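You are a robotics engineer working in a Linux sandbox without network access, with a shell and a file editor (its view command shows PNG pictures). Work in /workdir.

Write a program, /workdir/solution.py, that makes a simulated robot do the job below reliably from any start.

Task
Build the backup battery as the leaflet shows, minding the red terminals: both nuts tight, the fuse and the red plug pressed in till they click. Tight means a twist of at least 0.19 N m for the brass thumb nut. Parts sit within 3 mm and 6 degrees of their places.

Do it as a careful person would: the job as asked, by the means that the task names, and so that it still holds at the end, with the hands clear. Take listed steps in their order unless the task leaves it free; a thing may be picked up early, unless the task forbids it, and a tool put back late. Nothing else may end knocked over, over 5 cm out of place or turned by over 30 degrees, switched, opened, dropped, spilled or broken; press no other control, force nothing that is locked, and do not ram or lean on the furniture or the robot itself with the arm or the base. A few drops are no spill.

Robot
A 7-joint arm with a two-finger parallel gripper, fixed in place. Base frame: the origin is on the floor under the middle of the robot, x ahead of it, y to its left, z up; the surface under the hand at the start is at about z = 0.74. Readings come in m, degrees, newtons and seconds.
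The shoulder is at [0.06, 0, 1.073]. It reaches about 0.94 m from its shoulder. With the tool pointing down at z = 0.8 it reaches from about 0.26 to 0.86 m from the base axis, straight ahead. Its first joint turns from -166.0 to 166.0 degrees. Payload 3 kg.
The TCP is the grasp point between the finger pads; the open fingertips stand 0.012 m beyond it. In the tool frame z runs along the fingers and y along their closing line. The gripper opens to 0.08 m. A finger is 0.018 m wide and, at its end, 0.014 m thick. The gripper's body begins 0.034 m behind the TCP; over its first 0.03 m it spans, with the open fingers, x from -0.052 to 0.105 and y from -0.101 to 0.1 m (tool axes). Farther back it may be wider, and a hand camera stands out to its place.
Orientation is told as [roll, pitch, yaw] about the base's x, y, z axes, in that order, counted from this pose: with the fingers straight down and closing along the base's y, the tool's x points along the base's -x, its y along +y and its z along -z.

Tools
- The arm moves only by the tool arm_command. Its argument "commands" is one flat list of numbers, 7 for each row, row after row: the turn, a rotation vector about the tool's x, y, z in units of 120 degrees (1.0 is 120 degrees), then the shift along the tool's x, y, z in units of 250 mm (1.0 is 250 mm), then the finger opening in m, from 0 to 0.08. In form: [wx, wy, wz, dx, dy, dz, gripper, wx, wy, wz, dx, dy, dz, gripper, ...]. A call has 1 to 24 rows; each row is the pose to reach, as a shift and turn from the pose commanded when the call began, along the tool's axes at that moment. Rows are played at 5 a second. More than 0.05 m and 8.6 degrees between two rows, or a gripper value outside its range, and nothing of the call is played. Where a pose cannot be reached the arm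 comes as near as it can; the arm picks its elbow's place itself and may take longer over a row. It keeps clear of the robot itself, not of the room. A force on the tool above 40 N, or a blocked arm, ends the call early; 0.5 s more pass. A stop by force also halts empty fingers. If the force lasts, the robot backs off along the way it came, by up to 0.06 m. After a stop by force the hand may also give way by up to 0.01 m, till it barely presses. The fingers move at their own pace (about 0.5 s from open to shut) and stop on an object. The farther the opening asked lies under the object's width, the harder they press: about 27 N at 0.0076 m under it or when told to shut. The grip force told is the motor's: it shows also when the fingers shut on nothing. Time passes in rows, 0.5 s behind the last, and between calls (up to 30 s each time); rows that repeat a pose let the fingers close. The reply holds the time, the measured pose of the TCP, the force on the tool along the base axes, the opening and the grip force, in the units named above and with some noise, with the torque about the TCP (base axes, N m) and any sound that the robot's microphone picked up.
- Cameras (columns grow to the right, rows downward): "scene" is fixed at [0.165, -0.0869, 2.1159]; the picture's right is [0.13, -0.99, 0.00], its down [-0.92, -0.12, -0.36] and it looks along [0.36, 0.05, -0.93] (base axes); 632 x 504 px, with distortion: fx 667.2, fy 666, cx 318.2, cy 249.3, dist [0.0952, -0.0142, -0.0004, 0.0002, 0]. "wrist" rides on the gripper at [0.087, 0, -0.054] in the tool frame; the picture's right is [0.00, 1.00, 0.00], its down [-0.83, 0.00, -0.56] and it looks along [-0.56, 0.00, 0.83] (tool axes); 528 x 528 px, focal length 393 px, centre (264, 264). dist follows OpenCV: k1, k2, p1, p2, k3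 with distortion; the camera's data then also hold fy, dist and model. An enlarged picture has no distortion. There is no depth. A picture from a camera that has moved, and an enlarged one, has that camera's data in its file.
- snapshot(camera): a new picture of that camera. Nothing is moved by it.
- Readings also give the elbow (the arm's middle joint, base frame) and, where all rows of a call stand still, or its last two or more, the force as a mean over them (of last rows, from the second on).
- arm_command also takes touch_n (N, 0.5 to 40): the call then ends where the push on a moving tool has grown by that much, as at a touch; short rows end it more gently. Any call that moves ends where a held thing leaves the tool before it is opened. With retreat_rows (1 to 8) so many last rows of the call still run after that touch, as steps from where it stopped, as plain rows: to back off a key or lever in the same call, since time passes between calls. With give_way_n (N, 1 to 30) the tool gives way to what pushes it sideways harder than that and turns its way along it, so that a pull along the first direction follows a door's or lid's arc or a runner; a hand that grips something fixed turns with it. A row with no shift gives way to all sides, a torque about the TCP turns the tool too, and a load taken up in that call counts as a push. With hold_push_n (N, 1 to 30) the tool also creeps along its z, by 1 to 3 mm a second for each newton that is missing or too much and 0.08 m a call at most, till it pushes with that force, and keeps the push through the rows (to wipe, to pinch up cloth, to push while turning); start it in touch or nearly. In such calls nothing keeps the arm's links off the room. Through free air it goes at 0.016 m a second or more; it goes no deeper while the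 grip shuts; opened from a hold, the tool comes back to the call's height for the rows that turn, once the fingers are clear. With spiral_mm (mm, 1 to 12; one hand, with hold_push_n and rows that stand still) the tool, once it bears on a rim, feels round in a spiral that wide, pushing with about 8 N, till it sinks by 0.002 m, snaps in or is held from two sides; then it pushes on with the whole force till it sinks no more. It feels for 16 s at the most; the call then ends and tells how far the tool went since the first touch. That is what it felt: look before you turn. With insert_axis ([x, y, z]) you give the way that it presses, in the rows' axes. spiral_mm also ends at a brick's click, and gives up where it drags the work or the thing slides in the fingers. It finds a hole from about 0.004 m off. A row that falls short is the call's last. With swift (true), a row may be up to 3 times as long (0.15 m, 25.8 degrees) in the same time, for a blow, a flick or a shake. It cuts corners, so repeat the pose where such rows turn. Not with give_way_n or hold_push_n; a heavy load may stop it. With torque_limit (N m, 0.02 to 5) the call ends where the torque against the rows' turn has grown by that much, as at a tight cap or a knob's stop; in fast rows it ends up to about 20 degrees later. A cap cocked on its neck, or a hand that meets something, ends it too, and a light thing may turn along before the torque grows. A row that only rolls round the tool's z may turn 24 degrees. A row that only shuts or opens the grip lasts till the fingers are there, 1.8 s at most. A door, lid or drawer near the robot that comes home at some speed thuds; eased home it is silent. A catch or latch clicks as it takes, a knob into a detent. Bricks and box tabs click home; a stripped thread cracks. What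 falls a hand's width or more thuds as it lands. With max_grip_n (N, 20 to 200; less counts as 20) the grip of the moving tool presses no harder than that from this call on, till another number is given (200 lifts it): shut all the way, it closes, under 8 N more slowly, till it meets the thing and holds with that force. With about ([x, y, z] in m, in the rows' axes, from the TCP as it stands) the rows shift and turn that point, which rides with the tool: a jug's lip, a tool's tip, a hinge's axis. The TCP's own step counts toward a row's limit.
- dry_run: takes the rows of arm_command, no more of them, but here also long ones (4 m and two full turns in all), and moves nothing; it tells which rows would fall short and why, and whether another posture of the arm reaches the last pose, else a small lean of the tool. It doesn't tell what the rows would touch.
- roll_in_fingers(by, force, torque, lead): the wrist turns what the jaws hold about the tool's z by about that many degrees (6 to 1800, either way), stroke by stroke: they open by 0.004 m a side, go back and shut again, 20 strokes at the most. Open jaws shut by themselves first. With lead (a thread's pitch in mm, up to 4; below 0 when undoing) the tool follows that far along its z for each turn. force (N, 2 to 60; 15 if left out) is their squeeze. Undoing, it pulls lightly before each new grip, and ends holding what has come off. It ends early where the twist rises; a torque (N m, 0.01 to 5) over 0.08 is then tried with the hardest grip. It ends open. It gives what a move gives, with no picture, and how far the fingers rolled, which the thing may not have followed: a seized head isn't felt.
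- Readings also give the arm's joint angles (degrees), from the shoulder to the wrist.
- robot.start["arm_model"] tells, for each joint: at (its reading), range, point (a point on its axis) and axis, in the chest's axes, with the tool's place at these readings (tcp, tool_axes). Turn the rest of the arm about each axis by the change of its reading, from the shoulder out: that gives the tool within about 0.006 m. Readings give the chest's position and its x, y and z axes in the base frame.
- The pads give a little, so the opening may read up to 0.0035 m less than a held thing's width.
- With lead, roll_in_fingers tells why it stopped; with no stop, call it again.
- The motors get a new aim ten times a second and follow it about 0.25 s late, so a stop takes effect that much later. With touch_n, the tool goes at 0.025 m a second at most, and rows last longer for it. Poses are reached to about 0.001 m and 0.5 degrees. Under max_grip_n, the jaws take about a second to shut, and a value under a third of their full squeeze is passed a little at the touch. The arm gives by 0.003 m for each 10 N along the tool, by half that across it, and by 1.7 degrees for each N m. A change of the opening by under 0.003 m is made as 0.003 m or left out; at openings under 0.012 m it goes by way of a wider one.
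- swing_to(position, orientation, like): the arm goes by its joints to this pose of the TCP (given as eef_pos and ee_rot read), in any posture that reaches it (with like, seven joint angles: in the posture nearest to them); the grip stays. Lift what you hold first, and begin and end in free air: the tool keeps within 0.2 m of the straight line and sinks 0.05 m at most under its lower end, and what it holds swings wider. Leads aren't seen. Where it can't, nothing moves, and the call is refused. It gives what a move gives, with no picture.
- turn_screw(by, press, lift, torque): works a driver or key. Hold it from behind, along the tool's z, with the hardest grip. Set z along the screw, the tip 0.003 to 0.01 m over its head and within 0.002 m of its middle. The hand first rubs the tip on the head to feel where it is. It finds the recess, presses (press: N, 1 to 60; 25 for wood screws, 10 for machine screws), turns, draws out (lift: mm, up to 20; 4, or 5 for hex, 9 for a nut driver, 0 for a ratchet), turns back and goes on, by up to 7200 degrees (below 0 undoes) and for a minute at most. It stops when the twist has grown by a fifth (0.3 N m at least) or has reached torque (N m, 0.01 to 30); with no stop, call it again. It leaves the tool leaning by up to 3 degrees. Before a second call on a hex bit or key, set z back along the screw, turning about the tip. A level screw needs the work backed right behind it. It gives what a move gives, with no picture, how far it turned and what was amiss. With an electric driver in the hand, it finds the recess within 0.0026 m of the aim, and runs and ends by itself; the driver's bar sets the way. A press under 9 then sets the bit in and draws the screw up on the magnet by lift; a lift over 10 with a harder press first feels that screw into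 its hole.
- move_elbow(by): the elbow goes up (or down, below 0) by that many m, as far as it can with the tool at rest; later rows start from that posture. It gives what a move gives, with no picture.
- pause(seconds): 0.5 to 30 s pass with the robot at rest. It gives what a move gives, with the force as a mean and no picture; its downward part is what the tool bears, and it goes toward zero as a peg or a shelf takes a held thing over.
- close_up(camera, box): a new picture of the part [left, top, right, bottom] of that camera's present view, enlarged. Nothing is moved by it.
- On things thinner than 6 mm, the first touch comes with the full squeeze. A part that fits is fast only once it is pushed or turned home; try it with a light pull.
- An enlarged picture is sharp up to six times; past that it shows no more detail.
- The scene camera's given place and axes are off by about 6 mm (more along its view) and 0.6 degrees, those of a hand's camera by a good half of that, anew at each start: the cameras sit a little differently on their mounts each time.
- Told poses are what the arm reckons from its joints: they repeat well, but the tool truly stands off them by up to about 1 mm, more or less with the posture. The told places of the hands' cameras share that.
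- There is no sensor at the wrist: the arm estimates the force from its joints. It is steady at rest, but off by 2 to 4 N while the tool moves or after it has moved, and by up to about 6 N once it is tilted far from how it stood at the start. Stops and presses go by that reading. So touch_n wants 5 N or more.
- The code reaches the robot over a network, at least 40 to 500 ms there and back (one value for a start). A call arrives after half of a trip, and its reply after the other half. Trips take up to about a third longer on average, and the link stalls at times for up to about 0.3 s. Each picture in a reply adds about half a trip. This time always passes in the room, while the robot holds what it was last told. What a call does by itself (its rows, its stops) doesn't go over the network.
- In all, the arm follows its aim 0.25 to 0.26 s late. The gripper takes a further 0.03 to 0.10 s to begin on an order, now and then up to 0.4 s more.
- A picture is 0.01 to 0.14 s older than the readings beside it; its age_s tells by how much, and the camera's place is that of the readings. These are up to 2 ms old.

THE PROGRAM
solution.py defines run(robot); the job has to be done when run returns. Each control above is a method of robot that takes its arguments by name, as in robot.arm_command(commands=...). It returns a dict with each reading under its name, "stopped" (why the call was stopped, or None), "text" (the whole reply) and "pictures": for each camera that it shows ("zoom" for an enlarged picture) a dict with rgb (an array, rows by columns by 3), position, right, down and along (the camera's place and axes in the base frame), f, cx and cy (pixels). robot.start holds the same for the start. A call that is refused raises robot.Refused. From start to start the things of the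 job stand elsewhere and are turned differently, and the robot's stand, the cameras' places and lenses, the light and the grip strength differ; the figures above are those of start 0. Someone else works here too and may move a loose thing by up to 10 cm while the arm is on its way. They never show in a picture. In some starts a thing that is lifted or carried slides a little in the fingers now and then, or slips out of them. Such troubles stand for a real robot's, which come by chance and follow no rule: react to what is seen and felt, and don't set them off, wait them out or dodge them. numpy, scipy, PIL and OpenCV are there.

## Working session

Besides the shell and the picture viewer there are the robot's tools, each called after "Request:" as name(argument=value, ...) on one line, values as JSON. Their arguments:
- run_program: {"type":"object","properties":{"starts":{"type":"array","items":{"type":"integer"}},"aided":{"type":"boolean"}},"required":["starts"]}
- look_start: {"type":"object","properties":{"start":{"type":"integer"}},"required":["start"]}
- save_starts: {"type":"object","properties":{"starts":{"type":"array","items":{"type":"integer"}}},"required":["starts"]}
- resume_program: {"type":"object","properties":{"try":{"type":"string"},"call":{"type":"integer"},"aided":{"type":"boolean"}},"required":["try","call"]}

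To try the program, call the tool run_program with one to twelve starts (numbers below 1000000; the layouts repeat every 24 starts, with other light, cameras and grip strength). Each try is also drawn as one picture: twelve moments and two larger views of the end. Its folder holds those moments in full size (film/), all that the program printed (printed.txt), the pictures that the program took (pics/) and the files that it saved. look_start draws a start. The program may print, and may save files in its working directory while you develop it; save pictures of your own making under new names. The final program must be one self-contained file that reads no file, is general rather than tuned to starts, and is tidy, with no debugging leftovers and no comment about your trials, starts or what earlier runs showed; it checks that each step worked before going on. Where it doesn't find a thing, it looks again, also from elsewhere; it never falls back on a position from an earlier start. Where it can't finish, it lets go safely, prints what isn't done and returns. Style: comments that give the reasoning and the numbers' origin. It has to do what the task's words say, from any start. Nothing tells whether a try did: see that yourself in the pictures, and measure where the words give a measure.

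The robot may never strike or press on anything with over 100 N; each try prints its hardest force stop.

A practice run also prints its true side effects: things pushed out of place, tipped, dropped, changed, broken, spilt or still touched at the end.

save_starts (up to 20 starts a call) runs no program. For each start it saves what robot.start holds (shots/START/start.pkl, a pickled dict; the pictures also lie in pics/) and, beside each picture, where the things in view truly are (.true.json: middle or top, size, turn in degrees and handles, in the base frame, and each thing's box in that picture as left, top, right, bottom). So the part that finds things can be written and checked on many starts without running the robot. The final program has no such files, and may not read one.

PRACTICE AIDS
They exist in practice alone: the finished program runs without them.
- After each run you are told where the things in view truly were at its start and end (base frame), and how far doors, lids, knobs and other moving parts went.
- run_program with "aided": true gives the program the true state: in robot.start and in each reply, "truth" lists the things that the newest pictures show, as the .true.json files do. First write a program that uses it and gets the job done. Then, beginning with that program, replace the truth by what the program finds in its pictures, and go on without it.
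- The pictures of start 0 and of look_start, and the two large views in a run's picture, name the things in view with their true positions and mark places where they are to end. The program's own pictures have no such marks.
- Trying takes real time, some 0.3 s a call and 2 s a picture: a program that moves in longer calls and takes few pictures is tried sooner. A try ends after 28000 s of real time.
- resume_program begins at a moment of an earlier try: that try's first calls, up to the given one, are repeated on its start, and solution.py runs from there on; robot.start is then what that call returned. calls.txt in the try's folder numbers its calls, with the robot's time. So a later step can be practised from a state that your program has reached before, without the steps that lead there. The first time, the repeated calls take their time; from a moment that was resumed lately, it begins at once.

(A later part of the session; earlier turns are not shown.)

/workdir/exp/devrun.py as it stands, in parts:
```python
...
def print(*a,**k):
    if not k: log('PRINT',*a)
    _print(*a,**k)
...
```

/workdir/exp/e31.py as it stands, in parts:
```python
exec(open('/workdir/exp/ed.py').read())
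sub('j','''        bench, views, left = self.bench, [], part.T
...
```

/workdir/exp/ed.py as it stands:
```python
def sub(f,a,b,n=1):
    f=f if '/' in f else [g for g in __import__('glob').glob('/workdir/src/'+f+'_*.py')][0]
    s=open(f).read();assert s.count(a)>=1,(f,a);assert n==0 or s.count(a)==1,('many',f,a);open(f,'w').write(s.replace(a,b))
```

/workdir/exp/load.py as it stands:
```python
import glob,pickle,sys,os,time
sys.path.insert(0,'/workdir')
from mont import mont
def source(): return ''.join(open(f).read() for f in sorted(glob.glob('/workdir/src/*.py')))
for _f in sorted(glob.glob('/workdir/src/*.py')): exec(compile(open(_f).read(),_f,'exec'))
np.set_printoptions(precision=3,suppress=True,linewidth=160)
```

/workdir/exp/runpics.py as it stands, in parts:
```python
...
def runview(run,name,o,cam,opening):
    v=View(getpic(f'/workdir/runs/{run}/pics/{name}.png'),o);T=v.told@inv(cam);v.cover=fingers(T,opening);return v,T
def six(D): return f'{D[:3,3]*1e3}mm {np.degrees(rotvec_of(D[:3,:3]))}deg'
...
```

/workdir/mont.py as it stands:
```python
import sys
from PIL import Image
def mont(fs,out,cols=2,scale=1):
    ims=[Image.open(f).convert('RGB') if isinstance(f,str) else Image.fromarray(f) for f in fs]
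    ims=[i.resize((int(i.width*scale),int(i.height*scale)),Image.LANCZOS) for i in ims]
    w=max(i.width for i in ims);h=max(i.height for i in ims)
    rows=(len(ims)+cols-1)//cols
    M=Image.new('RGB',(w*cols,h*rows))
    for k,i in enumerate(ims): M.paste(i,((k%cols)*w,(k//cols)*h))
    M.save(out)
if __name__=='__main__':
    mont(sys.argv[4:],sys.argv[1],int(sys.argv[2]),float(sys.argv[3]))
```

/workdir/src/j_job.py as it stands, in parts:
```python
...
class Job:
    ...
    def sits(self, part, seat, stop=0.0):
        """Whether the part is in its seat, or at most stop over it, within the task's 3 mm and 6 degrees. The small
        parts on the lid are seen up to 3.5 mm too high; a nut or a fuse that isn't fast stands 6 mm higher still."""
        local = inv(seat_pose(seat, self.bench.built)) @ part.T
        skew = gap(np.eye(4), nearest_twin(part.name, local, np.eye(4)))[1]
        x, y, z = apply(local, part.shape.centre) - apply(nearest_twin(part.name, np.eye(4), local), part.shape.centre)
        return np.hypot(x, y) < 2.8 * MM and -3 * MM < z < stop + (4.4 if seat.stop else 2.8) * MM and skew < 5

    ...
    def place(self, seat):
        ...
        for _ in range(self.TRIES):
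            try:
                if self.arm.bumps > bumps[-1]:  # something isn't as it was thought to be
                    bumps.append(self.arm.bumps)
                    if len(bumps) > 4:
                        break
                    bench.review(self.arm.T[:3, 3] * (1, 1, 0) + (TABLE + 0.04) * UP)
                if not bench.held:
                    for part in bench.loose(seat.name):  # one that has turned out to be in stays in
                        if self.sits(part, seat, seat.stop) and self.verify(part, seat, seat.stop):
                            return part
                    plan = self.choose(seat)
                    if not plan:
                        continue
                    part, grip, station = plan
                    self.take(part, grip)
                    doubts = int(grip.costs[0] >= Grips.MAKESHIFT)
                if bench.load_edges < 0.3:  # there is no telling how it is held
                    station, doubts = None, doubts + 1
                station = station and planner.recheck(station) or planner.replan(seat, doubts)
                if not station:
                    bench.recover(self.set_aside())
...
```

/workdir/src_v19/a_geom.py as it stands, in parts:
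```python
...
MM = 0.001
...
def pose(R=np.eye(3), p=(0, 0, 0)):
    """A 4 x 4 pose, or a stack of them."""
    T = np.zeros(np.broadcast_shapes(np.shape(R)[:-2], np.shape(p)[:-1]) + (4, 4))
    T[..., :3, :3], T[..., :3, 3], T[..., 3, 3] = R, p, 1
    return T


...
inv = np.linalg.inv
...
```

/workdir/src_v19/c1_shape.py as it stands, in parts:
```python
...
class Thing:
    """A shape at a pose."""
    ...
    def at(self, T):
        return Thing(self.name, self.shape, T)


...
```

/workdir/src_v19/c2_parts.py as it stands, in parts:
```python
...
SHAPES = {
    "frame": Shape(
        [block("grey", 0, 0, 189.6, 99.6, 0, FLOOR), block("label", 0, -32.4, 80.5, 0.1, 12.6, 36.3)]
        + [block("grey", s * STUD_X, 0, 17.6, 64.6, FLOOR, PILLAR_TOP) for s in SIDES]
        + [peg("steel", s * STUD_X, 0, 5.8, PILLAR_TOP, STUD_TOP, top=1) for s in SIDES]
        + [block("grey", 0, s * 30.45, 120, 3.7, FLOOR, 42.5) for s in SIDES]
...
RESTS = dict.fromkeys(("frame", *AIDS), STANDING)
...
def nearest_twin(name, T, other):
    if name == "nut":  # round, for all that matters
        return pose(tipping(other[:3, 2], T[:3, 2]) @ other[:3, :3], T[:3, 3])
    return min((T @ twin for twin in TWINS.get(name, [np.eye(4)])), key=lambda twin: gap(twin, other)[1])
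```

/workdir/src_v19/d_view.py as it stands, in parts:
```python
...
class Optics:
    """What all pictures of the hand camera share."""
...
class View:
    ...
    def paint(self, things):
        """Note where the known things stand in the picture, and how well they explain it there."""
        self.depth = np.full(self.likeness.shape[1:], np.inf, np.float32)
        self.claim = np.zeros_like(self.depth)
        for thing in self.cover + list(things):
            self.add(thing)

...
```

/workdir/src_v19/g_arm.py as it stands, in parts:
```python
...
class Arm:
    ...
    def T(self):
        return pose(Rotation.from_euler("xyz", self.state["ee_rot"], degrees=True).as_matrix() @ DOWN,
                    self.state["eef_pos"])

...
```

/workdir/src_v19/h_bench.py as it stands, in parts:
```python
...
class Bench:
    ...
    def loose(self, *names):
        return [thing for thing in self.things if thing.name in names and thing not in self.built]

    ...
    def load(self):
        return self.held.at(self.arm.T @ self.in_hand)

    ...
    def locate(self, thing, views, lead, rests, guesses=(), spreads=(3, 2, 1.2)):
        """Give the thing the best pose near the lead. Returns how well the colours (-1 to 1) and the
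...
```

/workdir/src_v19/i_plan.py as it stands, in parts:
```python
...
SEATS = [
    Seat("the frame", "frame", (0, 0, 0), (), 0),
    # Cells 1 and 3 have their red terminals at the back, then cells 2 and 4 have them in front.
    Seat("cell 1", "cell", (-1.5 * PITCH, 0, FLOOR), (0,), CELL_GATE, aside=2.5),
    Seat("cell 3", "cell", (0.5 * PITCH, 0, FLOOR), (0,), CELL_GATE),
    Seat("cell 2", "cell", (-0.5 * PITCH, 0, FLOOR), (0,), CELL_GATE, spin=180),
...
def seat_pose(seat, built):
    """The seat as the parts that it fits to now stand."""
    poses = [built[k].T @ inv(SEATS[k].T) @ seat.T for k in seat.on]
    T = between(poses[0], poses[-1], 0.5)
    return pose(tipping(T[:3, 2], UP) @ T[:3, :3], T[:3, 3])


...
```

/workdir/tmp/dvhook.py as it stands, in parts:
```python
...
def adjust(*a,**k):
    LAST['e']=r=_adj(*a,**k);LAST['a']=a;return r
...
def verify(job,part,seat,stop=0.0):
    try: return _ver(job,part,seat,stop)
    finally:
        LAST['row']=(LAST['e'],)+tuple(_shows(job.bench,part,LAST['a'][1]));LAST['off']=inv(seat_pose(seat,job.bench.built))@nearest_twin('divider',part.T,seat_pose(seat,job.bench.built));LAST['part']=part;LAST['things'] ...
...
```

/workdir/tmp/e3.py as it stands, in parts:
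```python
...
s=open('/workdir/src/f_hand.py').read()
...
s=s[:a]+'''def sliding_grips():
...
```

```bash
cd /workdir && sed -n 60,392p src/i_plan.py
```

```text
ROOM_ON_HOLDER = Shape([block("table", 0, 0, 70, 44, 0, 20)])
SLOTS = {"fuse": (-SLOT_X, BLADE, 180), "plug": (SLOT_X, PIN, 30)}  # in the holder: place, depth, steps of turn


def ajar(width):
    """The least opening that frees a part; under 12 mm the jaws would go by way of a wider one.
    With no width, they stay shut to push."""
    return max(width + 5 * MM, 13 * MM) if width else 0.0


def way_up(tools):
    """The way out of a grip: as near to straight up as the pads' faces allow."""
    return unit(UP - tools[..., 2:3, 1] * tools[..., :3, 1])


class Station:
    """A pose of a part, what each grip costs there (inf where it won't do), and the arm's postures.
    If it is in a seat, stop is how far over its final place."""

    def __init__(self, bench, part, T, grips, seat=None, stop=0.0, room=1 * MM):
        self.T, self.seat, self.stop = T, seat, stop
        self.rest, self.in_holder = self, False  # rest is the station that the part drops into when it is let go
        self.rise = HOVER
        if seat:  # so far over all that is built that a part which has slid in the fingers still clears it
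            top = max(thing.corners[:, 2].max() for thing in bench.built)
            self.rise = top + 28 * MM - part.at(T).corners[:, 2].min()
        tools, kin = T @ grips.poses, bench.arm.kin
        self.costs, self.postures = np.full(len(tools), np.inf), np.zeros((len(tools), 7))
        gaps, ways = np.zeros(len(tools)), way_up(tools) * self.rise
        usable = (tools[:, 2, 2] < -0.15) & (np.abs(tools[:, 2, 1]) < 0.65)
        if seat:
            usable &= grips.costs < Grips.MAKESHIFT
        for width in np.unique(grips.widths):
            k = np.nonzero(usable & (grips.widths == width))[0]
            k = k[clearance(tools[k], hand(ajar(width)), [TABLE_TOP, part.at(T)], ways[k], 2 * MM) > room - 1 * MM]
            gaps[k] = clearance(tools[k], hand(ajar(width)), bench.obstacles(part), ways[k], 7 * MM)
        k = np.nonzero(gaps > room)[0]
        if len(k):
            low, reached = kin.postures(tools[k])
            high, lifted = kin.solve(pose(p=ways[k]) @ tools[k], low, steps=20)
            # The robot picks its elbow's place itself, so the links are given 8 mm more room than the hand.
            gaps[k] = np.minimum(gaps[k], np.minimum(bench.arm_room(low), bench.arm_room(high)) - 8 * MM)
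            lean = np.degrees(np.arccos(-tools[k, 2, 2].clip(-1)))
            cramped = (20 - np.minimum(kin.room(low), kin.room(high))).clip(0) / 14
            cost = (lean / 45) ** 2 + 2 * (1 - gaps[k] / (7 * MM)) ** 2 + 2 * cramped ** 2
            # One mishap may be chance; after more of them at much the same tool pose, others are preferred.
            cost += 2.5 * np.maximum(0, sum(alike(tools[k], mishap) for mishap in bench.mishaps) - 1)
            if seat:  # the camera has to see the battery past the load, and sees little if it is level with it
                over = shift(z=seat.gate - stop + 0.01)
                share = bench.in_sight([bench.built[n] for n in seat.on], over @ tools[k], part.at(over @ T))
                cost += np.where(share > 0.04, 12 * (1 - share / 0.2).clip(0), np.inf)
                eyes = (tools[k] @ bench.camera)[:, 2, 3]
                cost += 2 * (eyes < tools[k, 2, 3] + 20 * MM) + 14 * (eyes < T[2, 3] + 5 * MM)
                cost += stop * {"divider": 100, "fuse": 800}.get(part.name, 0)
                cost += 7 * (part.name == "fuse") * (lean > 50)  # its blade is hidden then, and it tends to topple
            self.costs[k], self.postures[k] = np.where(reached & lifted & (gaps[k] > room), cost, np.inf), high


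class Planner:
    REGRIP, DEAD_END = 4, 100  # the costs of putting a part down: to take it anew, or with no way on

    def __init__(self, bench):
        self.bench, self.grips = bench, {name: grips_on(name) for name in FACES}
        self.patient = True  # whether pushing a part, or sliding the battery, is still to be tried

    def all_grips(self, part):
        """The usual grips and the makeshift ones. A standing link tends to topple in those, so it is rather
        pushed to where a usual one will do; and so is any part that has escaped the fingers twice."""
        shy = part.fumbles >= 2 or part.name == "link" and part.T[2, 2] > 0.99
        return self.grips[part.name] if shy and self.patient else self.grips[part.name] + makeshift_grips(part)

    def goals(self, part, seat, grips):
        """The stations where the part may be let go. A divider that is a third in its gap or more slides down
        the rest by itself. The fuse stands shakily till it is home, so the grip had better take it all the way."""
        T = seat_pose(seat, self.bench.built)
        stops = {"divider": (0, 0.025, 0.048), "fuse": (0, seat.stop)}.get(part.name, (seat.stop,))
        return [Station(self.bench, part, T @ shift(z=stop) @ twin, grips, seat, stop)
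                for twin in TWINS[part.name] for stop in stops]

    def handiness(self, part):
        """How good each of the bench's places is for the part: bare, at an easy reach, near the battery.
        A part that slips from the hovering hand may tumble 0.2 m, so the table's edge counts till 0.25 m off."""
        bench = self.bench
        places, radius = bench.places, np.linalg.norm(bench.places[..., :2], axis=2)
        distances = [bench.distance_to(thing) for thing in bench.things if thing is not part]
        free = np.min([0.6 * bench.margin.clip(None, 0.25)] + distances, 0)
        reach = 0.3 * np.abs(radius - 0.52) + 2 * (radius - 0.8).clip(0)
        return free - reach - 0.06 * np.linalg.norm(places - bench.built[0].middle, axis=2)

    def bare_spots(self, part):
        """The two best spots of the table."""
        places, merit, spots = self.bench.places, self.handiness(part), []
        for _ in range(2):
            spots.append(shift(*places.reshape(-1, 3)[merit.argmax()]))
            merit[np.linalg.norm(places - spots[-1][:3, 3], axis=2) < 0.15] = -1
        return spots

    def layovers(self, part, seat, grips, thorough=False):
        """Stations on bare spots, and on the way to a seat also where the hand can lean farther: on top of
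        the wooden holder, in its slots, and for the round-pinned plug in its socket, turned any way."""
        bench, spots, stations, slots = self.bench, self.bare_spots(part), [], []
        for holder in bench.named("holder") * bool(seat and part.name in ("fuse", "plug", "divider")):
            top = upright(holder.T) @ shift(z=holder.shape.size[2])
            if clearance(top @ shift(z=0.003), [Thing("air", ROOM_ON_HOLDER, np.eye(4))], bench.obstacles(part))[0] > 0:
                spots += [top] * (part.name != "plug")
                slots = self.in_holder(part, holder, grips) if part.name in SLOTS else []
        for spot, (k, rest) in itertools.product(spots, enumerate(PUT_DOWN[part.name])):
            if thorough and spot is spots[0]:
                stations += self.on_spot(part, spot, rest, grips, [(1, 0, 0), (-1, 0, 0), (0, 1, 0), (0, -1, 0)])
            elif k == 0 or angle_between(rest[2], part.T[2, :3]) < 60:
                stations += self.on_spot(part, spot, rest, grips)
        for other in [seat.turned(spin) for spin in range(30, 360, 30) if spin != 180 and seat is SEATS[-1]]:
            stations.append(Station(bench, part, seat_pose(other, bench.built) @ shift(z=4 * MM), grips, other, 4 * MM))
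        return stations + slots

    def on_spot(self, part, spot, rest, grips, axes=()):
        """The part on its rest, turned every way, and tipped about the axes by less than would topple it."""
        tips = [np.radians(0.7 * part.shape.toppling(rest, axis)) * np.array(axis) for axis in axes]
        stations = []
        for yaw in range(0, 360, 45):
            R = spot[:3, :3] @ rz(yaw) @ turn([(0, 0, 0)] + [tip for tip in tips if np.linalg.norm(tip) > 0.15]) @ rest
            poses = laid(part.shape, R, np.tile(spot[:2, 3], (len(R), 1)), spot[2, 3] - TABLE)
            stations += self.settling(part, poses, grips)
        return stations

    def in_holder(self, part, holder, grips):
        """The slots have 2 mm of play or more: a part that is in by 6 mm may lean by 16 degrees, and rights itself."""
        (x, depth, step), stations = SLOTS[part.name], []
        for yaw in range(0, 360, step):
            mouth = holder.T @ pose(rz(yaw), (x * MM, 0, holder.shape.size[2]))
            poses = [mouth @ shift(z=-3 * MM) @ pose(ry(tilt)) @ shift(z=-3 * MM) for tilt in (0, 8, -8, 16, -16)]
            stations += self.settling(part, [mouth @ shift(z=-depth * MM)] + poses, grips)[1:]
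        for station in stations:
            station.in_holder = True
        return stations

    def settling(self, part, poses, grips):
        """Stations from all of which the part settles into the first."""
        stations = [Station(self.bench, part, T, grips) for T in poses]
        for station in stations:
            station.rest = stations[0]
            station.costs += min(gap(station.T, poses[0])[1] / 8, 3)
        return stations

    def onward(self, stations, grips):
        """For each station and grip, the cost of the cheapest chain of grips from there to the seat."""
        left = np.array([0 if station.seat in SEATS else self.DEAD_END for station in stations])
        costs = np.array([station.costs for station in stations])
        leaving = np.array([station.rest.costs for station in stations])
        for _ in range(4):
            arriving = (costs + left[:, None]).min(0) + np.where(grips.costs < Grips.MAKESHIFT, grips.costs, np.inf)
            left = np.minimum(left, (leaving + arriving).min(1) + self.REGRIP)
        return costs + left[:, None]

    def plan(self, parts, seat):
        """Which of the parts to take, with which grip, and the station to take it to. Plain ways are
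        tried first, then ways by the table, then all means on one part after the other. Empty if there is no way."""
        best = (self.DEAD_END,)
        for effort, part in itertools.product(range(3), parts):
            if best[0] < (0, 2 * self.REGRIP, self.DEAD_END)[effort]:
                break
            grips = self.all_grips(part) if effort == 2 else self.grips[part.name]
            start = Station(self.bench, part, part.T, grips).costs + grips.costs
            if np.isinf(start.min()):
                continue
            needed = np.isfinite(start) | (grips.costs < Grips.MAKESHIFT) & (effort > 0)
            grips, start = grips.only(needed), start[needed]
            stations = self.goals(part, seat, grips) + (self.layovers(part, seat, grips, effort == 2) if effort else [])
            totals = start + self.onward(stations, grips)
            s, g = np.unravel_index(totals.argmin(), totals.shape)
            if totals[s, g] < best[0]:
                best = totals[s, g], part, grips.only([g]), stations[s]
        return best[1:]

    def within_grasp(self, part):
        return np.isfinite(Station(self.bench, part, part.T, self.all_grips(part)).costs.min())

    def barred(self, parts):
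        """Those of the parts that the hand couldn't get at past the finished battery, with 4 mm to spare."""
        bench, known, T = self.bench, self.bench.things, shift(z=4 * MM) @ self.bench.built[0].T
        coming = [Thing(seat.name, SHAPES[seat.name], T @ seat.T) for seat in SEATS[len(bench.built):-1]]
        bench.things = [thing for thing in known if thing.name != "lid"] + coming
        parts, bench.things = [part for part in parts if not self.within_grasp(part)], known
        return parts

    def seat_open(self, part, seat):
        return any(np.isfinite(goal.costs.min()) for goal in self.goals(part, seat, self.grips[seat.name]))

    def workable(self, parts, seat):
        """Whether the hand has room both at one of the parts and at the seat."""
        return any(map(self.within_grasp, parts)) and self.seat_open(parts[0], seat)

    def clearing(self, parts, seat):
        """Where there is no plan: one for taking a part, or else a neighbour that is in the way, to a bare spot."""
        bench, movers = self.bench, parts
        if not self.workable(parts, seat):
            movers = []
            for thing in [thing for thing in bench.things if thing.name in FACES and thing not in bench.built + parts]:
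                if min(np.linalg.norm(thing.middle - other.middle) for other in parts + bench.built) < 0.17:
                    bench.things.remove(thing)
                    movers += [thing] * self.workable(parts, seat)
                    bench.things.append(thing)
        return self.removal(movers)

    def removal(self, parts):
        """A plan for taking one of the parts to a bare spot; empty if there is none."""
        for part in parts:
            if all(np.linalg.norm((part.middle - spot[:3, 3])[:2]) > 0.03 for spot in self.bare_spots(part)):
                grips = self.all_grips(part)
                stations = self.layovers(part, None, grips)
                ends = [station.costs for station in stations] + [np.full(len(grips.costs), self.DEAD_END)]
                totals = Station(self.bench, part, part.T, grips).costs + grips.costs + ends
                s, g = np.unravel_index(totals.argmin(), totals.shape)
                if np.isfinite(totals[s, g]):
                    return part, grips.only([g]), (stations + [None])[s]
        return ()

    def shoves(self, part):
        """The pushes that there is room for, best first: each as the pose to push from, and the way.
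        A short one may nudge other loose things along, for they may end up to 5 cm out of place."""
        bench, merit, options = self.bench, self.handiness(part), []
        others, fixed = bench.obstacles(part)[1:], bench.built + bench.named("leaflet")
        for angle in range(0, 360, 20):
            grips = shoving_grips(part, rz(angle)[:, 0], bench.rng)
            start = Station(bench, part, part.T, grips).costs + grips.costs
            grips, start = grips.only(np.isfinite(start)), start[np.isfinite(start)]
            for length in (0.025, 0.04, 0.08) * bool(len(start)):
                way = length * rz(angle)[:, 0]
                nudging, blocked = (clearance(shift(*0.4 * way), [part], things, 0.6 * way)[0] < -2 * MM
                                    for things in (others, fixed))
                if blocked or nudging and length > 0.04 or bench.margin[bench.place_of(part.middle + way)] < 0.05:
                    break
                costs = start + Station(bench, part, shift(*way) @ part.T, grips).costs
                costs[clearance(part.T @ grips.poses, hand(0), others, way) < 1 * MM] = np.inf
                if np.isfinite(costs.min()):
                    cost = costs.min() + 3 * nudging - merit[bench.place_of(part.middle + way)] / 0.005
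                    options.append((cost, grips.only([costs.argmin()]), way))
        return [option[1:] for option in sorted(options, key=lambda option: option[0])]

    def shoving(self, parts):
        """Where none of the parts can be gripped: a part, and a push after which it can, if there is one.
        With no such push, any that brings it to a better place."""
        fallback = ()
        for part in parts:
            T, merit = part.T, self.handiness(part)
            for grip, way in self.shoves(part)[:12]:
                part.T = shift(*way) @ T
                freed, part.T = self.within_grasp(part), T
                if freed:
                    return part, grip, way
                gain = merit[self.bench.place_of(part.middle + way)] - merit[self.bench.place_of(part.middle)]
                fallback = fallback or (part, grip, way) * bool(gain > 0.01)
        return fallback

    def stance(self, seat):
        """How the upright tool can work on the seat's part: on a nut it has to roll by 35 degrees either way.
        Returns its axes at no roll, and the pose and the posture to begin from, 4 cm up; empty if it can't."""
        bench, kin, choices = self.bench, self.bench.arm.kin, [(-np.inf,)]
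        turns, height = ((35, -35), 8 * MM) if seat.name == "nut" else ((0,), SHAPES[seat.name].corners[:, 2].max())
        place = (bench.built[0].T @ seat.T)[:3, 3] + (height + TIP * MM) * UP
        for half in (0, 180):
            R = rz(heading(bench.built[0].T[:3, 0]) + half) @ DOWN
            tools = np.array([pose(rz(a) @ R, place + up * UP) for up in (seat.stop + 0.04, 0) for a in turns])
            q = kin.postures(tools[0])[0][0]
            postures, reached = kin.solve(tools, q)
            room = np.min([clearance(tools, hand(0.03), bench.obstacles(*bench.built)), bench.arm_room(postures)])
            if reached.all() and room > 2 * MM:
                merit = min(kin.room(postures).min(), 30) + room / MM - np.abs(q - bench.arm.q).max() / 30
                choices.append((merit, R, tools[0], q))
        return max(choices, key=lambda choice: choice[0])[1:]

    def slide_grip(self, way):
        """The grip by which the battery can be slid along the way, if there is one and the way is free."""
        bench, grips = self.bench, sliding_grips()
        frame, others = bench.built[0], bench.obstacles(*bench.built)[1:]
        on_table = bench.margin[bench.place_of(frame.middle + way)] > 0.12
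        # Parts that ride on it or lie against it don't bar its way.
        others = [thing for thing in others if thing.lift < 4 * MM or thing.name not in FACES]
        apart = [thing for thing in others
                 if thing.name not in FACES or clearance(np.eye(4), bench.built, [thing])[0] > 3 * MM]
        if not on_table or clearance(shift(*unit(way) * 0.004), bench.built, apart, way)[0] < 3 * MM:
            return None
        costs = grips.costs + Station(bench, frame, frame.T, grips).costs
        costs[clearance(frame.T @ grips.poses, hand(0.08), others, way) < 5 * MM] = np.inf
        costs[clearance(frame.T @ grips.poses, hand(0.065), bench.built[1:]) < 1 * MM] = np.inf
        with bench.supposing(way):
            costs += Station(bench, frame, frame.T, grips).costs
        return grips.only([costs.argmin()]) if np.isfinite(costs.min()) else None

    def drawing(self, aid, goal):
        """A hold on the aid, and the pose as near to the goal as that hold can draw it; empty if there is none."""
        bench, grips, plan = self.bench, leading_grips(aid.name), ()
        costs, fixed = Station(bench, aid, aid.T, grips).costs, bench.built + bench.named("leaflet")
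        for T in (between(aid.T, goal, share) for share in (0.25, 0.5, 0.75, 1)):
            costs += Station(bench, aid, T, grips).costs
            if np.isinf(costs.min()) or clearance(T, [aid.at(np.eye(4))], fixed)[0] < -2 * MM:
                break
            plan = grips.only([costs.argmin()]), T
        return plan

    def make_room(self, enough, distances=(0.035, 0.07, 0.11)):
        """The shortest slide of the battery after which enough() holds: its grip and its way, if there is one."""
        toward_robot = -unit(self.bench.built[0].middle * (1, 1, 0))
        for distance, angle in itertools.product(distances, sorted(range(-150, 181, 30), key=abs)):
            way = distance * rz(angle) @ toward_robot
            grip = self.slide_grip(way)
            with self.bench.supposing(way):
                if grip and enough():
                    return grip, way
        return ()

    def recheck(self, station):
        """The station as it is for the grip that the hand now has on its load; None if that won't do there."""
        bench = self.bench
        grip = Grips(inv(bench.in_hand), [bench.width], [0])
        fresh = Station(bench, bench.held, station.T, grip, station.seat, station.stop, room=0)
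        fresh.rest, fresh.in_holder = station.rest, station.in_holder
        return fresh if np.isfinite(fresh.costs[0]) else None

    def replan(self, seat, doubts):
        """The best station for the load as it is now held, or None. After one doubt about the grip, a
        station on the table is preferred; after more, nothing else will do."""
        bench, load = self.bench, self.bench.load()
        grips = Grips(inv(bench.in_hand), [bench.width], [self.REGRIP]) + self.grips[load.name]
        seat = seat if seat.name == load.name and doubts < 2 else None
        for thorough in (False, True):
            stations = (self.goals(load, seat, grips) if seat else []) + self.layovers(load, seat, grips, thorough)
            shunned = np.array([bool(doubts and station.seat) for station in stations])
            totals = self.onward(stations, grips)[:, 0] + 2 * self.DEAD_END * shunned
            station = np.isfinite(totals.min()) and self.recheck(stations[totals.argmin()])
            if station:
                return station
        return None
```

```bash
cd /workdir && cat > exp/v273b.py <<'EOF'
exec(open('/workdir/exp/load.py').read());exec(open('/workdir/exp/runpics.py').read());exec(open('/workdir/exp/dev.py').read())
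run='064_start273';D=f'/workdir/runs/{run}/pics/'
o=Optics();o.mount,o.white,FT=pickle.load(open('/workdir/tmp/v273.pkl','rb'))
cam=pose(np.array([[0,1,0],[-.829,0,-.559],[-.559,0,.829]]).T,(0.087,0,-0.054))
def V(n,op=.021): return runview(run,n,o,cam,op)[0]
frame=Thing('frame',SHAPES['frame'],FT)
built=[frame]+[Thing('cell',SHAPES['cell'],frame.T@s.T) for s in SEATS[1:5]]
seat=SEATS[5]
views=[V(n) for n in('273_wrist','276_wrist','279_wrist')]
for v in views: v.paint(built)
print(adjust(built,views,built,(1.5,.8,.5),(.1,.1,.4,1,1,.6)))
class B(Bench):
    def __init__(s): pass
for seed in range(8):
    b=B();b.rng=np.random.default_rng(seed);b.built=built;b.things=list(built)
    part=Thing('divider',SHAPES['divider'],seat_pose(seat,built))
    b.paint(views)
    c,e=b.locate(part,views,part.middle+np.array((0,0,.03)),RESTS['divider'])
    print(seed,'%.2f %.2f'%(c,e),six(inv(seat_pose(seat,built))@nearest_twin('divider',part.T,seat_pose(seat,built))),'mid off %.1f'%(np.linalg.norm(part.middle-part.at(seat_pose(seat,built)).middle)/MM))
ims=[cv2.resize(np.array(Image.open(D+n+'.png').convert('RGB')),(400,400)) for n in('273_wrist','276_wrist','279_wrist','284_wrist','285_zoom','288_wrist','289_zoom','292_zoom')]
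cv2.imwrite('/workdir/tmp/m.png',np.vstack([np.hstack(ims[:4]),np.hstack(ims[4:])])[...,::-1])
EOF
python3 exp/v273b.py
```

```text
0.4346235770827331
0 0.23 0.40 [ -1.26   -3.915 -23.212]mm [-0.    -0.001  1.008]deg mid off 23.6
1 0.10 0.44 [ -0.924  -2.862 -17.68 ]mm [-1.533 -0.201 -0.058]deg mid off 17.8
2 0.27 0.42 [ -1.411  -2.566 -23.212]mm [-0.    -0.    -0.329]deg mid off 23.4
3 0.12 0.39 [ -1.333  -2.271 -23.212]mm [ 0.     0.    -0.291]deg mid off 23.4
4 0.25 0.34 [ -0.394  -0.239 -23.212]mm [-0.    -0.001  4.3  ]deg mid off 23.2
5 0.28 0.40 [ -1.305  -1.597 -23.212]mm [ 0.    -0.    -0.022]deg mid off 23.3
6 0.25 0.39 [ -1.241  -3.596 -23.212]mm [-0.    -0.001  0.59 ]deg mid off 23.5
7 0.12 0.41 [ -1.398  -2.742 -23.212]mm [-0.    -0.    -0.272]deg mid off 23.4
```

View /workdir/tmp/m.png

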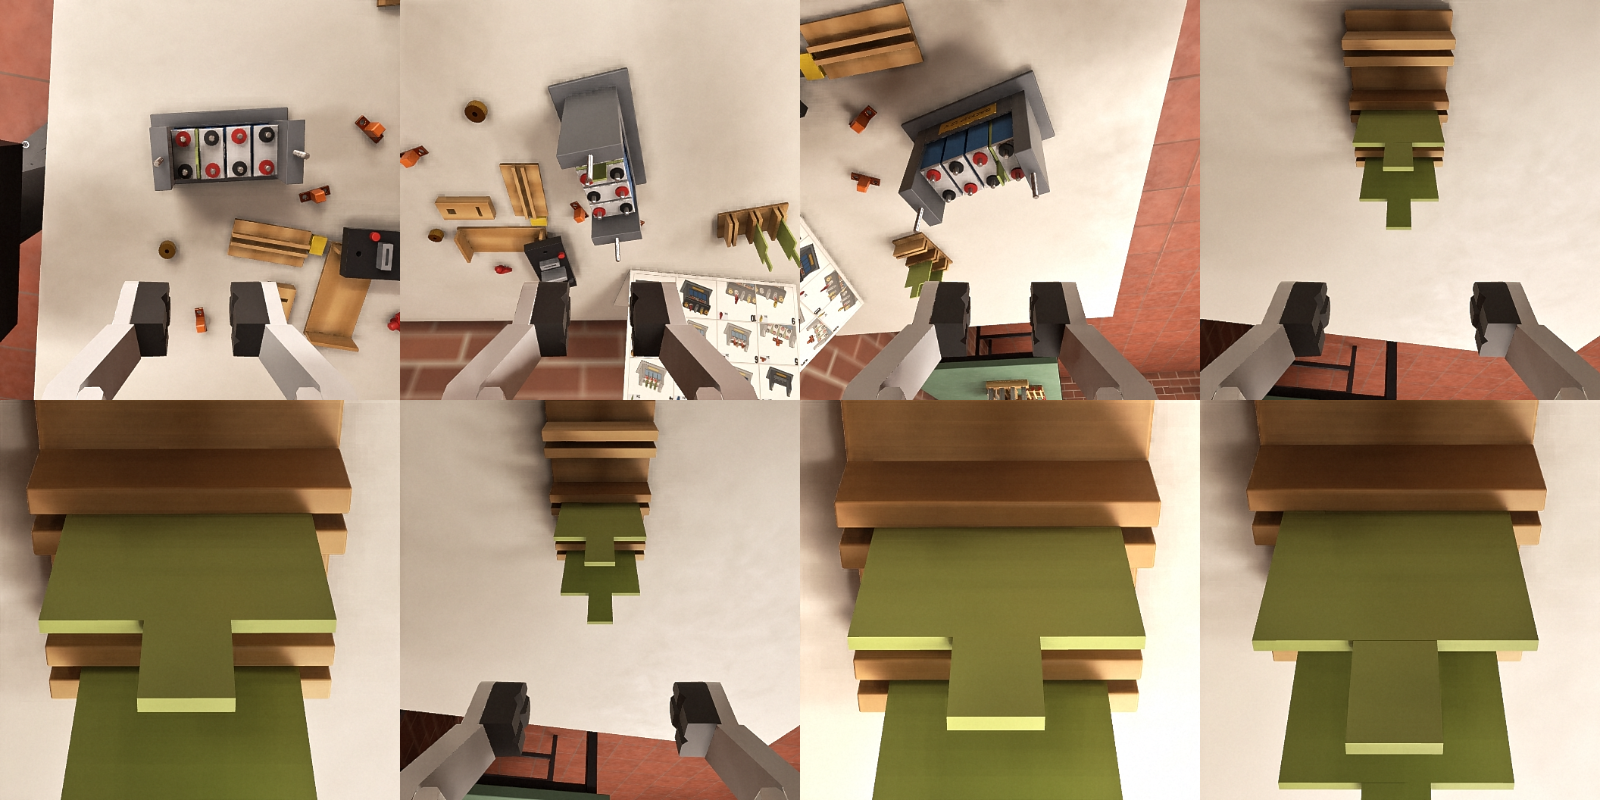

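```bash
cd /workdir && cat > exp/e32.py <<'EOF'
exec(open('/workdir/exp/ed.py').read())
sub('j','''                    for part in bench.loose(seat.name):  # one that has turned out to be in stays in
                        if self.sits(part, seat, seat.stop) and self.verify(part, seat, seat.stop):
                            return part
''','''                    for part in bench.loose(seat.name):
                        # One that has turned out to be in stays in. With its foot hidden, it may seem too deep.
                        x, y, z = part.middle - part.at(seat_pose(seat, bench.built)).middle
                        if np.hypot(x, y) < 8 * MM and z < seat.stop + 5 * MM and self.verify(part, seat, seat.stop):
                            return part
''')
EOF
python3 exp/e32.py; cat src/g_arm.py; sed -n 1,194p src/f_hand.py; tail -60 runs/064_start273/calls.txt | head -70; ls runs/064_start273
```

```text
# ---------------------------------------------------------------- moving the arm

class Setback(Exception):
    """Something went amiss that a new look and a new try may mend."""


class Arm:
    GUARD = 10  # N: clear of the 2 to 6 N by which the force is misjudged in motion

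    def __init__(self, robot):
        self.robot, self.state, self.kin = robot, robot.start, Kinematics(robot.start)
        self.aim, self.asked = self.T, min(self.opening, 0.08)  # the pose and the opening last commanded
        self.tip = np.zeros(3)  # the point, in the tool's axes, whose place matters most
        self.snapped = False  # whether a catch has been heard to snap
        self.bumps = 0  # how often the robot has stopped at its own force limit

    @property
    def T(self):
        return pose(Rotation.from_euler("xyz", self.state["ee_rot"], degrees=True).as_matrix() @ DOWN,
                    self.state["eef_pos"])

    @property
    def q(self):
        return np.array(self.state["joint angles"], float)

    @property
    def opening(self):
        return float(self.state["opening"])

    def call(self, control, aim, **arguments):
        """Work one of the robot's controls. Tells whether it ran through without a stop."""
        try:
            self.state = getattr(self.robot, control)(**arguments)
        except self.robot.Refused as refusal:
            raise Setback(f"{control} was refused: {refusal}") from None
        self.aim = self.T if self.state["stopped"] else aim
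        self.bumps += "its limit" in str(self.state["stopped"])
        self.snapped |= any(word in str(self.state.get("heard")) for word in ("snap", "click"))
        return not self.state["stopped"]

    def play(self, origin, poses, jaws=None, **options):
        """One row for each pose, with an opening if given; origin stands for the pose last commanded."""
        jaws = [self.asked] * len(poses) if jaws is None else jaws
        for first in range(0, len(poses), 24):
            local, openings = inv(origin) @ np.array(poses[first:first + 24]), jaws[first:first + 24]
            rows = np.column_stack([np.degrees(rotvec_of(local[:, :3, :3])) / 120, local[:, :3, 3] / 0.25, openings])
            origin, self.asked = origin @ local[-1], openings[-1]
            if not self.call("arm_command", origin, commands=rows.ravel().tolist(), **options):
                return False
        return True

    def roll(self, angles, jaws=None, **options):
        """Rows that only turn about the tool's z, by these angles from where it is."""
        return self.play(self.aim, [self.aim @ pose(rz(angle)) for angle in angles], jaws, **options)

    def move(self, *goals, step=0.03, **options):
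        """Straight from goal to goal, at step (m) a row. The arm stays up to 1 mm off its aim, partly
        by chance and partly for good, so each move takes out 0.6 of what the last one left at the tip."""
        distance, angle = gap(self.aim, self.T)
        origin = self.T
        if distance < 3 * MM and angle < 0.6:
            origin = shift(*0.6 * (apply(self.T, self.tip) - apply(self.aim, self.tip))) @ self.aim
        poses = [origin]
        for goal in goals:
            start = poses[-1]
            distance, angle = gap(start, goal)
            n = int(max(distance / step, angle / 7)) + 1
            poses += [between(start, goal, (k + 1) / n) for k in range(n)]
        return self.play(origin, poses[1:], **options)

    def feel(self, *goals, force=GUARD):
        """Like move, but slowly, and ending at a touch."""
        return self.move(*goals, step=0.01, touch_n=force)

    def swing(self, T, q):
        """Go by the joints to posture q; where the robot declines, lead the tool the same way by rows."""
        angles = Rotation.from_matrix(T[:3, :3] @ DOWN).as_euler("xyz", degrees=True)
        try:
            return self.call("swing_to", T, position=T[:3, 3].tolist(), orientation=angles.tolist(), like=q.tolist())
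        except Setback:
            return self.move(*self.kin.forward(np.linspace(self.q, q, 12))[0][1:-1], T) and gap(self.T, T)[0] < 0.01

    def set_jaws(self, opening):
        for _ in range(2):  # a stop by force would leave the fingers halted
            if self.roll([0] * 3, [min(opening, 0.08)] * 3):
                break


# ---------------------------------------------------------------- the hand and its clearance
# In mm and in the tool's axes, from the robot's description and from pictures of the hand.

PAD_MIDDLE, PAD_HALF, TIP = 2.8, 9, 12
FINGER = Shape([block("black", 0, 7.25, 18, 14.5, -6.5, TIP), block("white", 0, 18.5, 21, 16, -34.5, -23.5),
                block("white", 0, -4.5, 21, 9, -20, 0).moved(pose(rx(32), (0, 15.5 * MM, -6.5 * MM)))])
PALM = Shape([block("white", 0, 0, 41, 202, -52, -34.5), block("white", 0, 0, 50, 204, -80, -52),
              block("white", 0, 0, 64, 204, -127, -80), block("black", -36, 0, 32, 36, -85, -46),
              block("black", 0, 0, 26, 26, -13, 13).moved(pose(ry(-34), (0.093, 0, -0.067))),  # the camera
              block("black", 0, 0, 64, 22, -7, 7).moved(pose(ry(-21), (0.054, 0, -0.085))),  # its strut
              block("white", 0, -45, 64, 92, -158, -112), peg("white", 0, 0, 98, -292, -112)])  # the last joint
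# The wrist and the forearm, from the middle of the sixth joint: y is its axis, z the next or the last one's.
WRIST = Shape([block("white", -44, -5, 88, 100, -70, 50), peg("white", 0, 0, 96, -128, 55).moved(pose(rx(90)))])
FOREARM = Shape([block("white", 0, 82, 72, 56, -200, 0), peg("white", 0, 0, 112, -400, -160)])
TABLE_TOP = Thing("table", Shape([block("table", 0, 0, 3000, 3000, -100, 0)]), shift(z=TABLE))
FAR = 30 * MM  # clearances are told up to this


def fingers(T, opening):
    return [Thing("finger", FINGER, T @ pose(rz(a)) @ shift(y=opening / 2)) for a in (0, 180)]


def hand(opening):
    return fingers(np.eye(4), opening) + [Thing("palm", PALM, np.eye(4))]


def placed_boxes(boxes, T):
    boxes = boxes @ np.swapaxes(T[..., None, :3, :3], -1, -2)
    boxes[..., 0, :] += T[..., None, :3, 3]
    return boxes


def boxes_of(things):
    return np.concatenate([placed_boxes(thing.shape.boxes, thing.T) for thing in things])


def clearance(poses, moving, fixed, sweep=(0, 0, 0), far=FAR):
    """For each pose, the least gap between the moving things (given in its axes), swept along a
    line, and the fixed ones. Two boxes and a sweep are apart along a normal of two of their edges."""
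    poses = np.reshape(poses, (-1, 4, 4))
    sweep = np.broadcast_to(sweep, (len(poses), 3)) / 2
    moving, fixed = boxes_of(moving), boxes_of(fixed)
    first, second = np.triu_indices(7, 1)
    result = np.full(len(poses), far)
    for start in range(0, len(poses), 200):
        a, s = placed_boxes(moving, poses[start:start + 200]), sweep[start:start + 200]
        a[:, :, 0] += s[:, None]
        reach_a, reach_b = np.abs(a[:, :, 1:]).sum(2) + np.abs(s)[:, None] + far, np.abs(fixed[:, 1:]).sum(1)
        around = ((fixed[:, 0] - reach_b < (a[:, :, 0] + reach_a).max((0, 1)))
                  & (fixed[:, 0] + reach_b > (a[:, :, 0] - reach_a).min((0, 1)))).all(1)
        b, reach_b = fixed[around], reach_b[around]
        i, j, k = np.nonzero((np.abs(a[:, :, None, 0] - b[:, 0]) < reach_a[:, :, None] + reach_b).all(-1))
        edges = np.concatenate([a[i, j, 1:], b[k, 1:], s[i, None]], 1)
        normals = np.cross(edges[:, first], edges[:, second])
        length = np.linalg.norm(normals, axis=2)
        gaps = np.abs(normals @ (a[i, j, 0] - b[k, 0])[..., None])[..., 0]
        gaps -= np.abs(normals @ edges.transpose(0, 2, 1)).sum(2)
        np.minimum.at(result, start + i, np.where(length > 1e-10, gaps / (length + 1e-20), -1).max(1))
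    return result


# ---------------------------------------------------------------- grips
# For each part, the pairs of faces that the pads can take: the turn about the part's z from its y
# to the closing line, the width, the faces' breadth, their lower and upper ends, the heights to
# aim at (all mm), and a cost for the less handy pairs. On the heavy cells the pads' upper rim keeps
# 2 mm or more from the seam at 84 and from the top at 88, since a rim that catches an edge jolts the hand.

FACES = {
    "cell": [(0, 56, 27, 0, 88, (83, 67, 52), 0), (90, 27, 56, 0, 88, (83, 67, 50), 1)],
    "divider": [(0, 16, 2.6, 77, 100, (90,), 0), (90, 2.6, 16, 60, 100, (90,), 1), (0, 55, 2.6, 0, 75, (62,), 2)],
    "link": [(90, 14, 14, 5, 25, (16, 18), 0), (0, 14, 14, 5, 25, (16,), 0), (90, 44.6, 14, 0, 3.9, (4,), 4)],
    "lid": [(90, 12, 46, 17, 40, (31,), 0), (0, 48, 12, 17, 40, (31,), 0.3), (0, 70, 40, 0, 16, (8,), 3)],
    "nut": [(a, 25, 12, 4, 17, (10,), 0) for a in (0, 45, 90, 135)],
    "fuse": [(0, 29, 9, 11, 31, (22,), 0), (90, 9, 27, 11, 31, (23,), 0.3)],
    "plug": [(0, 30, 7, 17, 36.5, (27,), 0), (90, 7, 28, 17, 36.5, (28,), 0.3)],
}


class Grips:
    """Tool poses in a part's axes, with the width between the pads and a cost."""

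    MAKESHIFT = 8  # from this cost on a grip may turn the part, and only serves to move it about the table

    def __init__(self, poses, widths, costs):
        self.poses, self.widths, self.costs = np.reshape(poses, (-1, 4, 4)), np.array(widths), np.array(costs, float)

    def only(self, which):
        return Grips(self.poses[which], self.widths[which], self.costs[which])

    def __add__(self, other):
        return Grips(*(np.concatenate([a, b]) for a, b in zip(vars(self).values(), vars(other).values())))


def grips_on(name):
    """All round each pair of faces in steps of 6 degrees, with the pads on the middle or off it."""
    pad = np.array([(x, 0, z + PAD_MIDDLE) for x in np.linspace(-8.5, 8.5, 18) for z in np.linspace(-8.5, 8.5, 18)])
    part, grips = [Thing(name, SHAPES[name], np.eye(4))], Grips([], [], [])
    for spin, width, breadth, low, high, heights, extra in FACES[name]:
        full = min(breadth, 2 * PAD_HALF) * min(high - low, 2 * PAD_HALF)
        poses, costs = [], []
        for flip, lean, height in itertools.product((0, 180), range(-180, 180, 6), heights):
            R, side = ry(lean) @ rz(flip) @ DOWN, np.sign(lean)
            offsets = [(back, 0) for back in (0, 3, 6)]
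            if name == "link" and abs(lean) < 20:  # their seats are close to the studs
                offsets += itertools.product((0, 3, 6), (-4, 4))
            if breadth < 3:  # for a plate that lies flat the fingers go right down to the table
                offsets += [(0, side * (PAD_HALF * np.abs(R[0]).sum() - breadth / 2 + 0.6))] * (36 < abs(lean) < 100)
            elif breadth < 15 and 20 < abs(lean) < 160:  # the part lies low, and the tool leans over it
                offsets += [(0, side * aside) for aside in (4, 7, 9.5)]
            for back, aside in offsets:
                p = np.array([aside, 0, height]) - R[:, 2] * (PAD_MIDDLE + back)
                x, _, z = (pad @ R.T + p).T
                share = min(1, ((np.abs(x) < breadth / 2) & (z > low) & (z < high)).sum() / full)
                if share > (0.02 if breadth < 3 and aside else 0.22):
                    poses.append(pose(rz(spin)) @ pose(R, p * MM))
                    costs.append(1.5 * (1 - share) + 0.05 * (back + abs(aside)) + 0.02 * abs(heights[0] - height))
        free = clearance(poses, hand((width + 4) * MM), part, far=2 * MM) > 1 * MM
        grips += Grips(np.array(poses)[free], [width * MM] * free.sum(), np.array(costs)[free] + extra)
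    return grips


def sliding_grips():
    """Grips to slide the battery by, in the frame's axes: on a pillar from its outer side, the lower the better."""
    poses, costs = [], []
    for height, end, flip, lean in itertools.product((60, 85, 105, 115), (0, 180), (0, 180), range(0, 81, 5)):
        R = ry(lean) @ rz(flip) @ DOWN
        poses.append(pose(rz(end)) @ pose(R, (np.array([STUD_X + 1, 0, height]) - R[:, 2] * PAD_MIDDLE) * MM))
        costs.append(height / 60)
    return Grips(poses, [74 * MM] * len(poses), costs)  # wider than the pillar, so that the open jaws pass the lid


def leading_grips(name):
    """Poses from which the open fingertips come down 3 mm onto an aid, one toward each end. Unlike a grip,
    that needs no room at its sides."""
    R = np.array([rz(spin) @ ry(lean) @ DOWN for spin in (90, -90) for lean in range(-60, 61, 5)])
    places = (AIDS[name] + 3 + PAD_HALF * np.abs(R[:, 2, :1])) * UP - TIP * R[:, :, 2]
    return Grips(pose(R, places * MM), [45 * MM] * len(R), np.zeros(len(R)))


def makeshift_grips(part):
    """Level grips from all sides and all along the part as it lies, wherever two spots of it face each other."""
    points, centre, poses, widths, costs = part.surface, apply(part.T, part.shape.mass_centre), [], [], []
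    square = heading(part.T[:3, np.abs(part.T[2, :3]).argmin()])
    for yaw in square + np.arange(0, 180, 15):
        along, across, height = ((points - centre) @ rz(yaw)).T
        for place in np.arange(-0.084, 0.09, 0.012):
            window = np.abs(along - place) < (PAD_HALF + 1) * MM
            if not along.min() + 4 * MM < place < along.max() - 4 * MM or not window.any():
                continue
            top = height[window].max()
            level = height > top - 20 * MM
            window &= level
            low, high = across[window].min(), across[window].max()
            near, far = (np.c_[along, height][window & (np.abs(across - side) < 1 * MM)] for side in (low, high))
            askew = KDTree(near).query(far)[0].min() / (high - low + 2 * MM)
            # A part that goes on widening past the pads' rims is a wedge, and would squirt out.
            flare = np.ptp(across[level & (np.abs(along - place) < (PAD_HALF + 6) * MM)]) - (high - low)
            if high - low > 0.072 or askew > 0.35 or flare > 3 * MM:  # about what the pads' friction holds
                continue
            # Pinched between two level edges, a part that isn't flat tends to roll out.
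            rolling = max(np.ptp(near[:, 1]), np.ptp(far[:, 1])) < 3 * MM < 0.5 * np.ptp(height[window])
            for flip, lean in itertools.product((0, 180), range(-45, 61, 15)):
                R = rz(yaw + flip) @ ry(lean) @ DOWN
                pad = centre + rz(yaw) @ (place, (low + high) / 2, top - 10 * MM)
                pad[2] = max(pad[2], TABLE + part.lift + (PAD_HALF * np.abs(R[2]).sum() + 1.2) * MM)
                poses.append(inv(part.T) @ pose(R, pad - R[:, 2] * PAD_MIDDLE * MM))
                widths.append(np.ceil((high - low) / (2 * MM)) * 2 * MM)
                costs.append(Grips.MAKESHIFT + 10 * askew + 4 * rolling + abs(place) / 0.015)
    grips = Grips(poses, widths, costs)
    grips.costs += 3 * sum(alike(grips.poses, tried) for tried in part.tried)
    return grips


def shoving_grips(part, way, rng, count=600):
    """Poses drawn by chance from which the shut fingertips come down 3 mm to move the part along the way:
    onto the table just behind it, or onto the part itself, which clings to them better than to the table."""
    spots = apply(part.T, rng.choice(part.shape.patches[0], count)) - way * rng.uniform(0, 8 * MM, (count, 1))
    spots[:, 2] = TABLE + 0.3
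    rims = [part.shape.cast(apply(inv(part.T), spots + 3 * MM * rz(angle)[:, 0]), np.tile(-part.T[2, :3], (count, 1)))
            for angle in (0, 120, 240)]
    drops, faces = np.minimum([rim[0] for rim in rims], 0.3), rims[0][2]
    spots[:, 2] += 3 * MM - drops.min(0)
    # On the part they have to stay 3 mm off its edges, and to push within the pads' friction angle.
    slant = np.degrees(np.arccos((part.shape.normals[faces] @ part.T[:3, :3].T @ unit(UP - 0.5 * way)).clip(-1, 1)))
    usable = (drops.min(0) == 0.3) | (np.ptp(drops, axis=0) < 4 * MM) & (drops.max(0) < 0.3) & (slant < 40)
    leans = np.radians(rng.uniform((-30, -45, 0), (30, 65, 0), (count, 3)))
    R = turn(rng.uniform(-np.pi, np.pi, (count, 1)) * UP) @ turn(leans) @ DOWN
    corners = R @ np.array(list(itertools.product((-PAD_HALF, PAD_HALF), (-14.5, 14.5), [TIP]))).T * MM
    lowest = corners[np.arange(count), :, corners[:, 2].argmin(1)]
    off_middle = np.abs((spots - apply(part.T, part.shape.mass_centre)) @ np.cross(UP, way)) / part.shape.radius
    costs = 6 * off_middle + (spots[:, 2] - TABLE) / 0.03  # high up, a push may topple it
    return Grips(inv(part.T) @ pose(R, spots - lowest), np.zeros(count), costs).only(usable)
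1558 2624.0 s arm_command
1559 2624.9 s arm_command
1560 2626.3 s arm_command
1561 2628.0 s arm_command
1562 2629.3 s arm_command
1563 2640.2 s arm_command
1564 2641.3 s arm_command
1565 2642.9 s swing_to
1566 2644.0 s arm_command
1567 2644.1 s snapshot
1568 2644.4 s close_up
1569 2646.5 s arm_command
1570 2647.5 s arm_command
1571 2647.7 s close_up
1572 2649.8 s arm_command
1573 2650.7 s arm_command
1574 2651.8 s arm_command
1575 2653.2 s arm_command
1576 2654.7 s arm_command
1577 2655.9 s arm_command
1578 2656.1 s close_up
1579 2659.2 s arm_command
1580 2664.3 s swing_to
1581 2665.3 s arm_command
1582 2665.5 s snapshot
1583 2665.7 s close_up
1584 2667.2 s arm_command
1585 2669.2 s arm_command
1586 2670.0 s arm_command
1587 2671.5 s arm_command
1588 2673.2 s arm_command
1589 2674.4 s arm_command
1590 2684.9 s arm_command
1591 2686.2 s arm_command
1592 2688.2 s swing_to
1593 2689.3 s arm_command
1594 2689.4 s snapshot
1595 2689.7 s close_up
1596 2691.7 s arm_command
1597 2692.8 s arm_command
1598 2692.9 s close_up
1599 2695.1 s arm_command
1600 2696.0 s arm_command
1601 2697.7 s arm_command
1602 2699.1 s arm_command
1603 2700.6 s arm_command
1604 2701.8 s arm_command
1605 2702.0 s close_up
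1606 2703.4 s arm_command
1607 2705.9 s swing_to
1608 2707.2 s arm_command
1609 2707.3 s snapshot
1610 2707.5 s close_up
1611 2708.8 s arm_command
1612 2710.7 s arm_command
1613 2711.6 s arm_command
1614 2712.8 s arm_command
1615 2714.5 s arm_command
1616 2715.8 s arm_command
1617 2718.0 s arm_command
calls.txt
film
film.png
pics
printed.txt
solution.py
```

```bash
cd /workdir && cat exp/pm.py; tail -3 runs/064_start273/calls.txt; python3 exp/pm.py 064_start273 2380 2900 20 zoom
```

```text
"""pm.py RUN t0 t1 n [wrist|zoom]: montage of a run's own pictures between two robot times"""
import sys,glob,os,cv2,numpy as np
run,t0,t1,n=sys.argv[1],float(sys.argv[2]),float(sys.argv[3]),int(sys.argv[4]);kind=sys.argv[5] if len(sys.argv)>5 else ''
calls=[l.split() for l in open(f'/workdir/runs/{run}/calls.txt')]
shots=[float(c[1]) for c in calls if c and c[-1] in('snapshot','close_up')]
fs=[f for f in sorted(glob.glob(f'/workdir/runs/{run}/pics/*.png'),key=lambda f:int(os.path.basename(f).split('_')[0])) if 'scene' not in f]
P=[(t,f) for t,f in zip(shots[::-1],fs[::-1]) if t0<=t<=t1 and kind in os.path.basename(f)][::-1];P=[P[int(k)] for k in np.linspace(0,len(P)-1,min(n,len(P)))]
ims=[]
for t,f in P:
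    im=cv2.resize(cv2.imread(f),(300,300),interpolation=cv2.INTER_AREA);cv2.putText(im,'%.0f %s'%(t,os.path.basename(f)[:4]),(4,16),0,.5,(0,0,255),2);ims.append(im)
while len(ims)%4: ims.append(np.zeros_like(ims[0]))
cv2.imwrite('/workdir/tmp/m.png',np.vstack([np.hstack(ims[k:k+4]) for k in range(0,len(ims),4)]))
1615 2714.5 s arm_command
1616 2715.8 s arm_command
1617 2718.0 s arm_command
```

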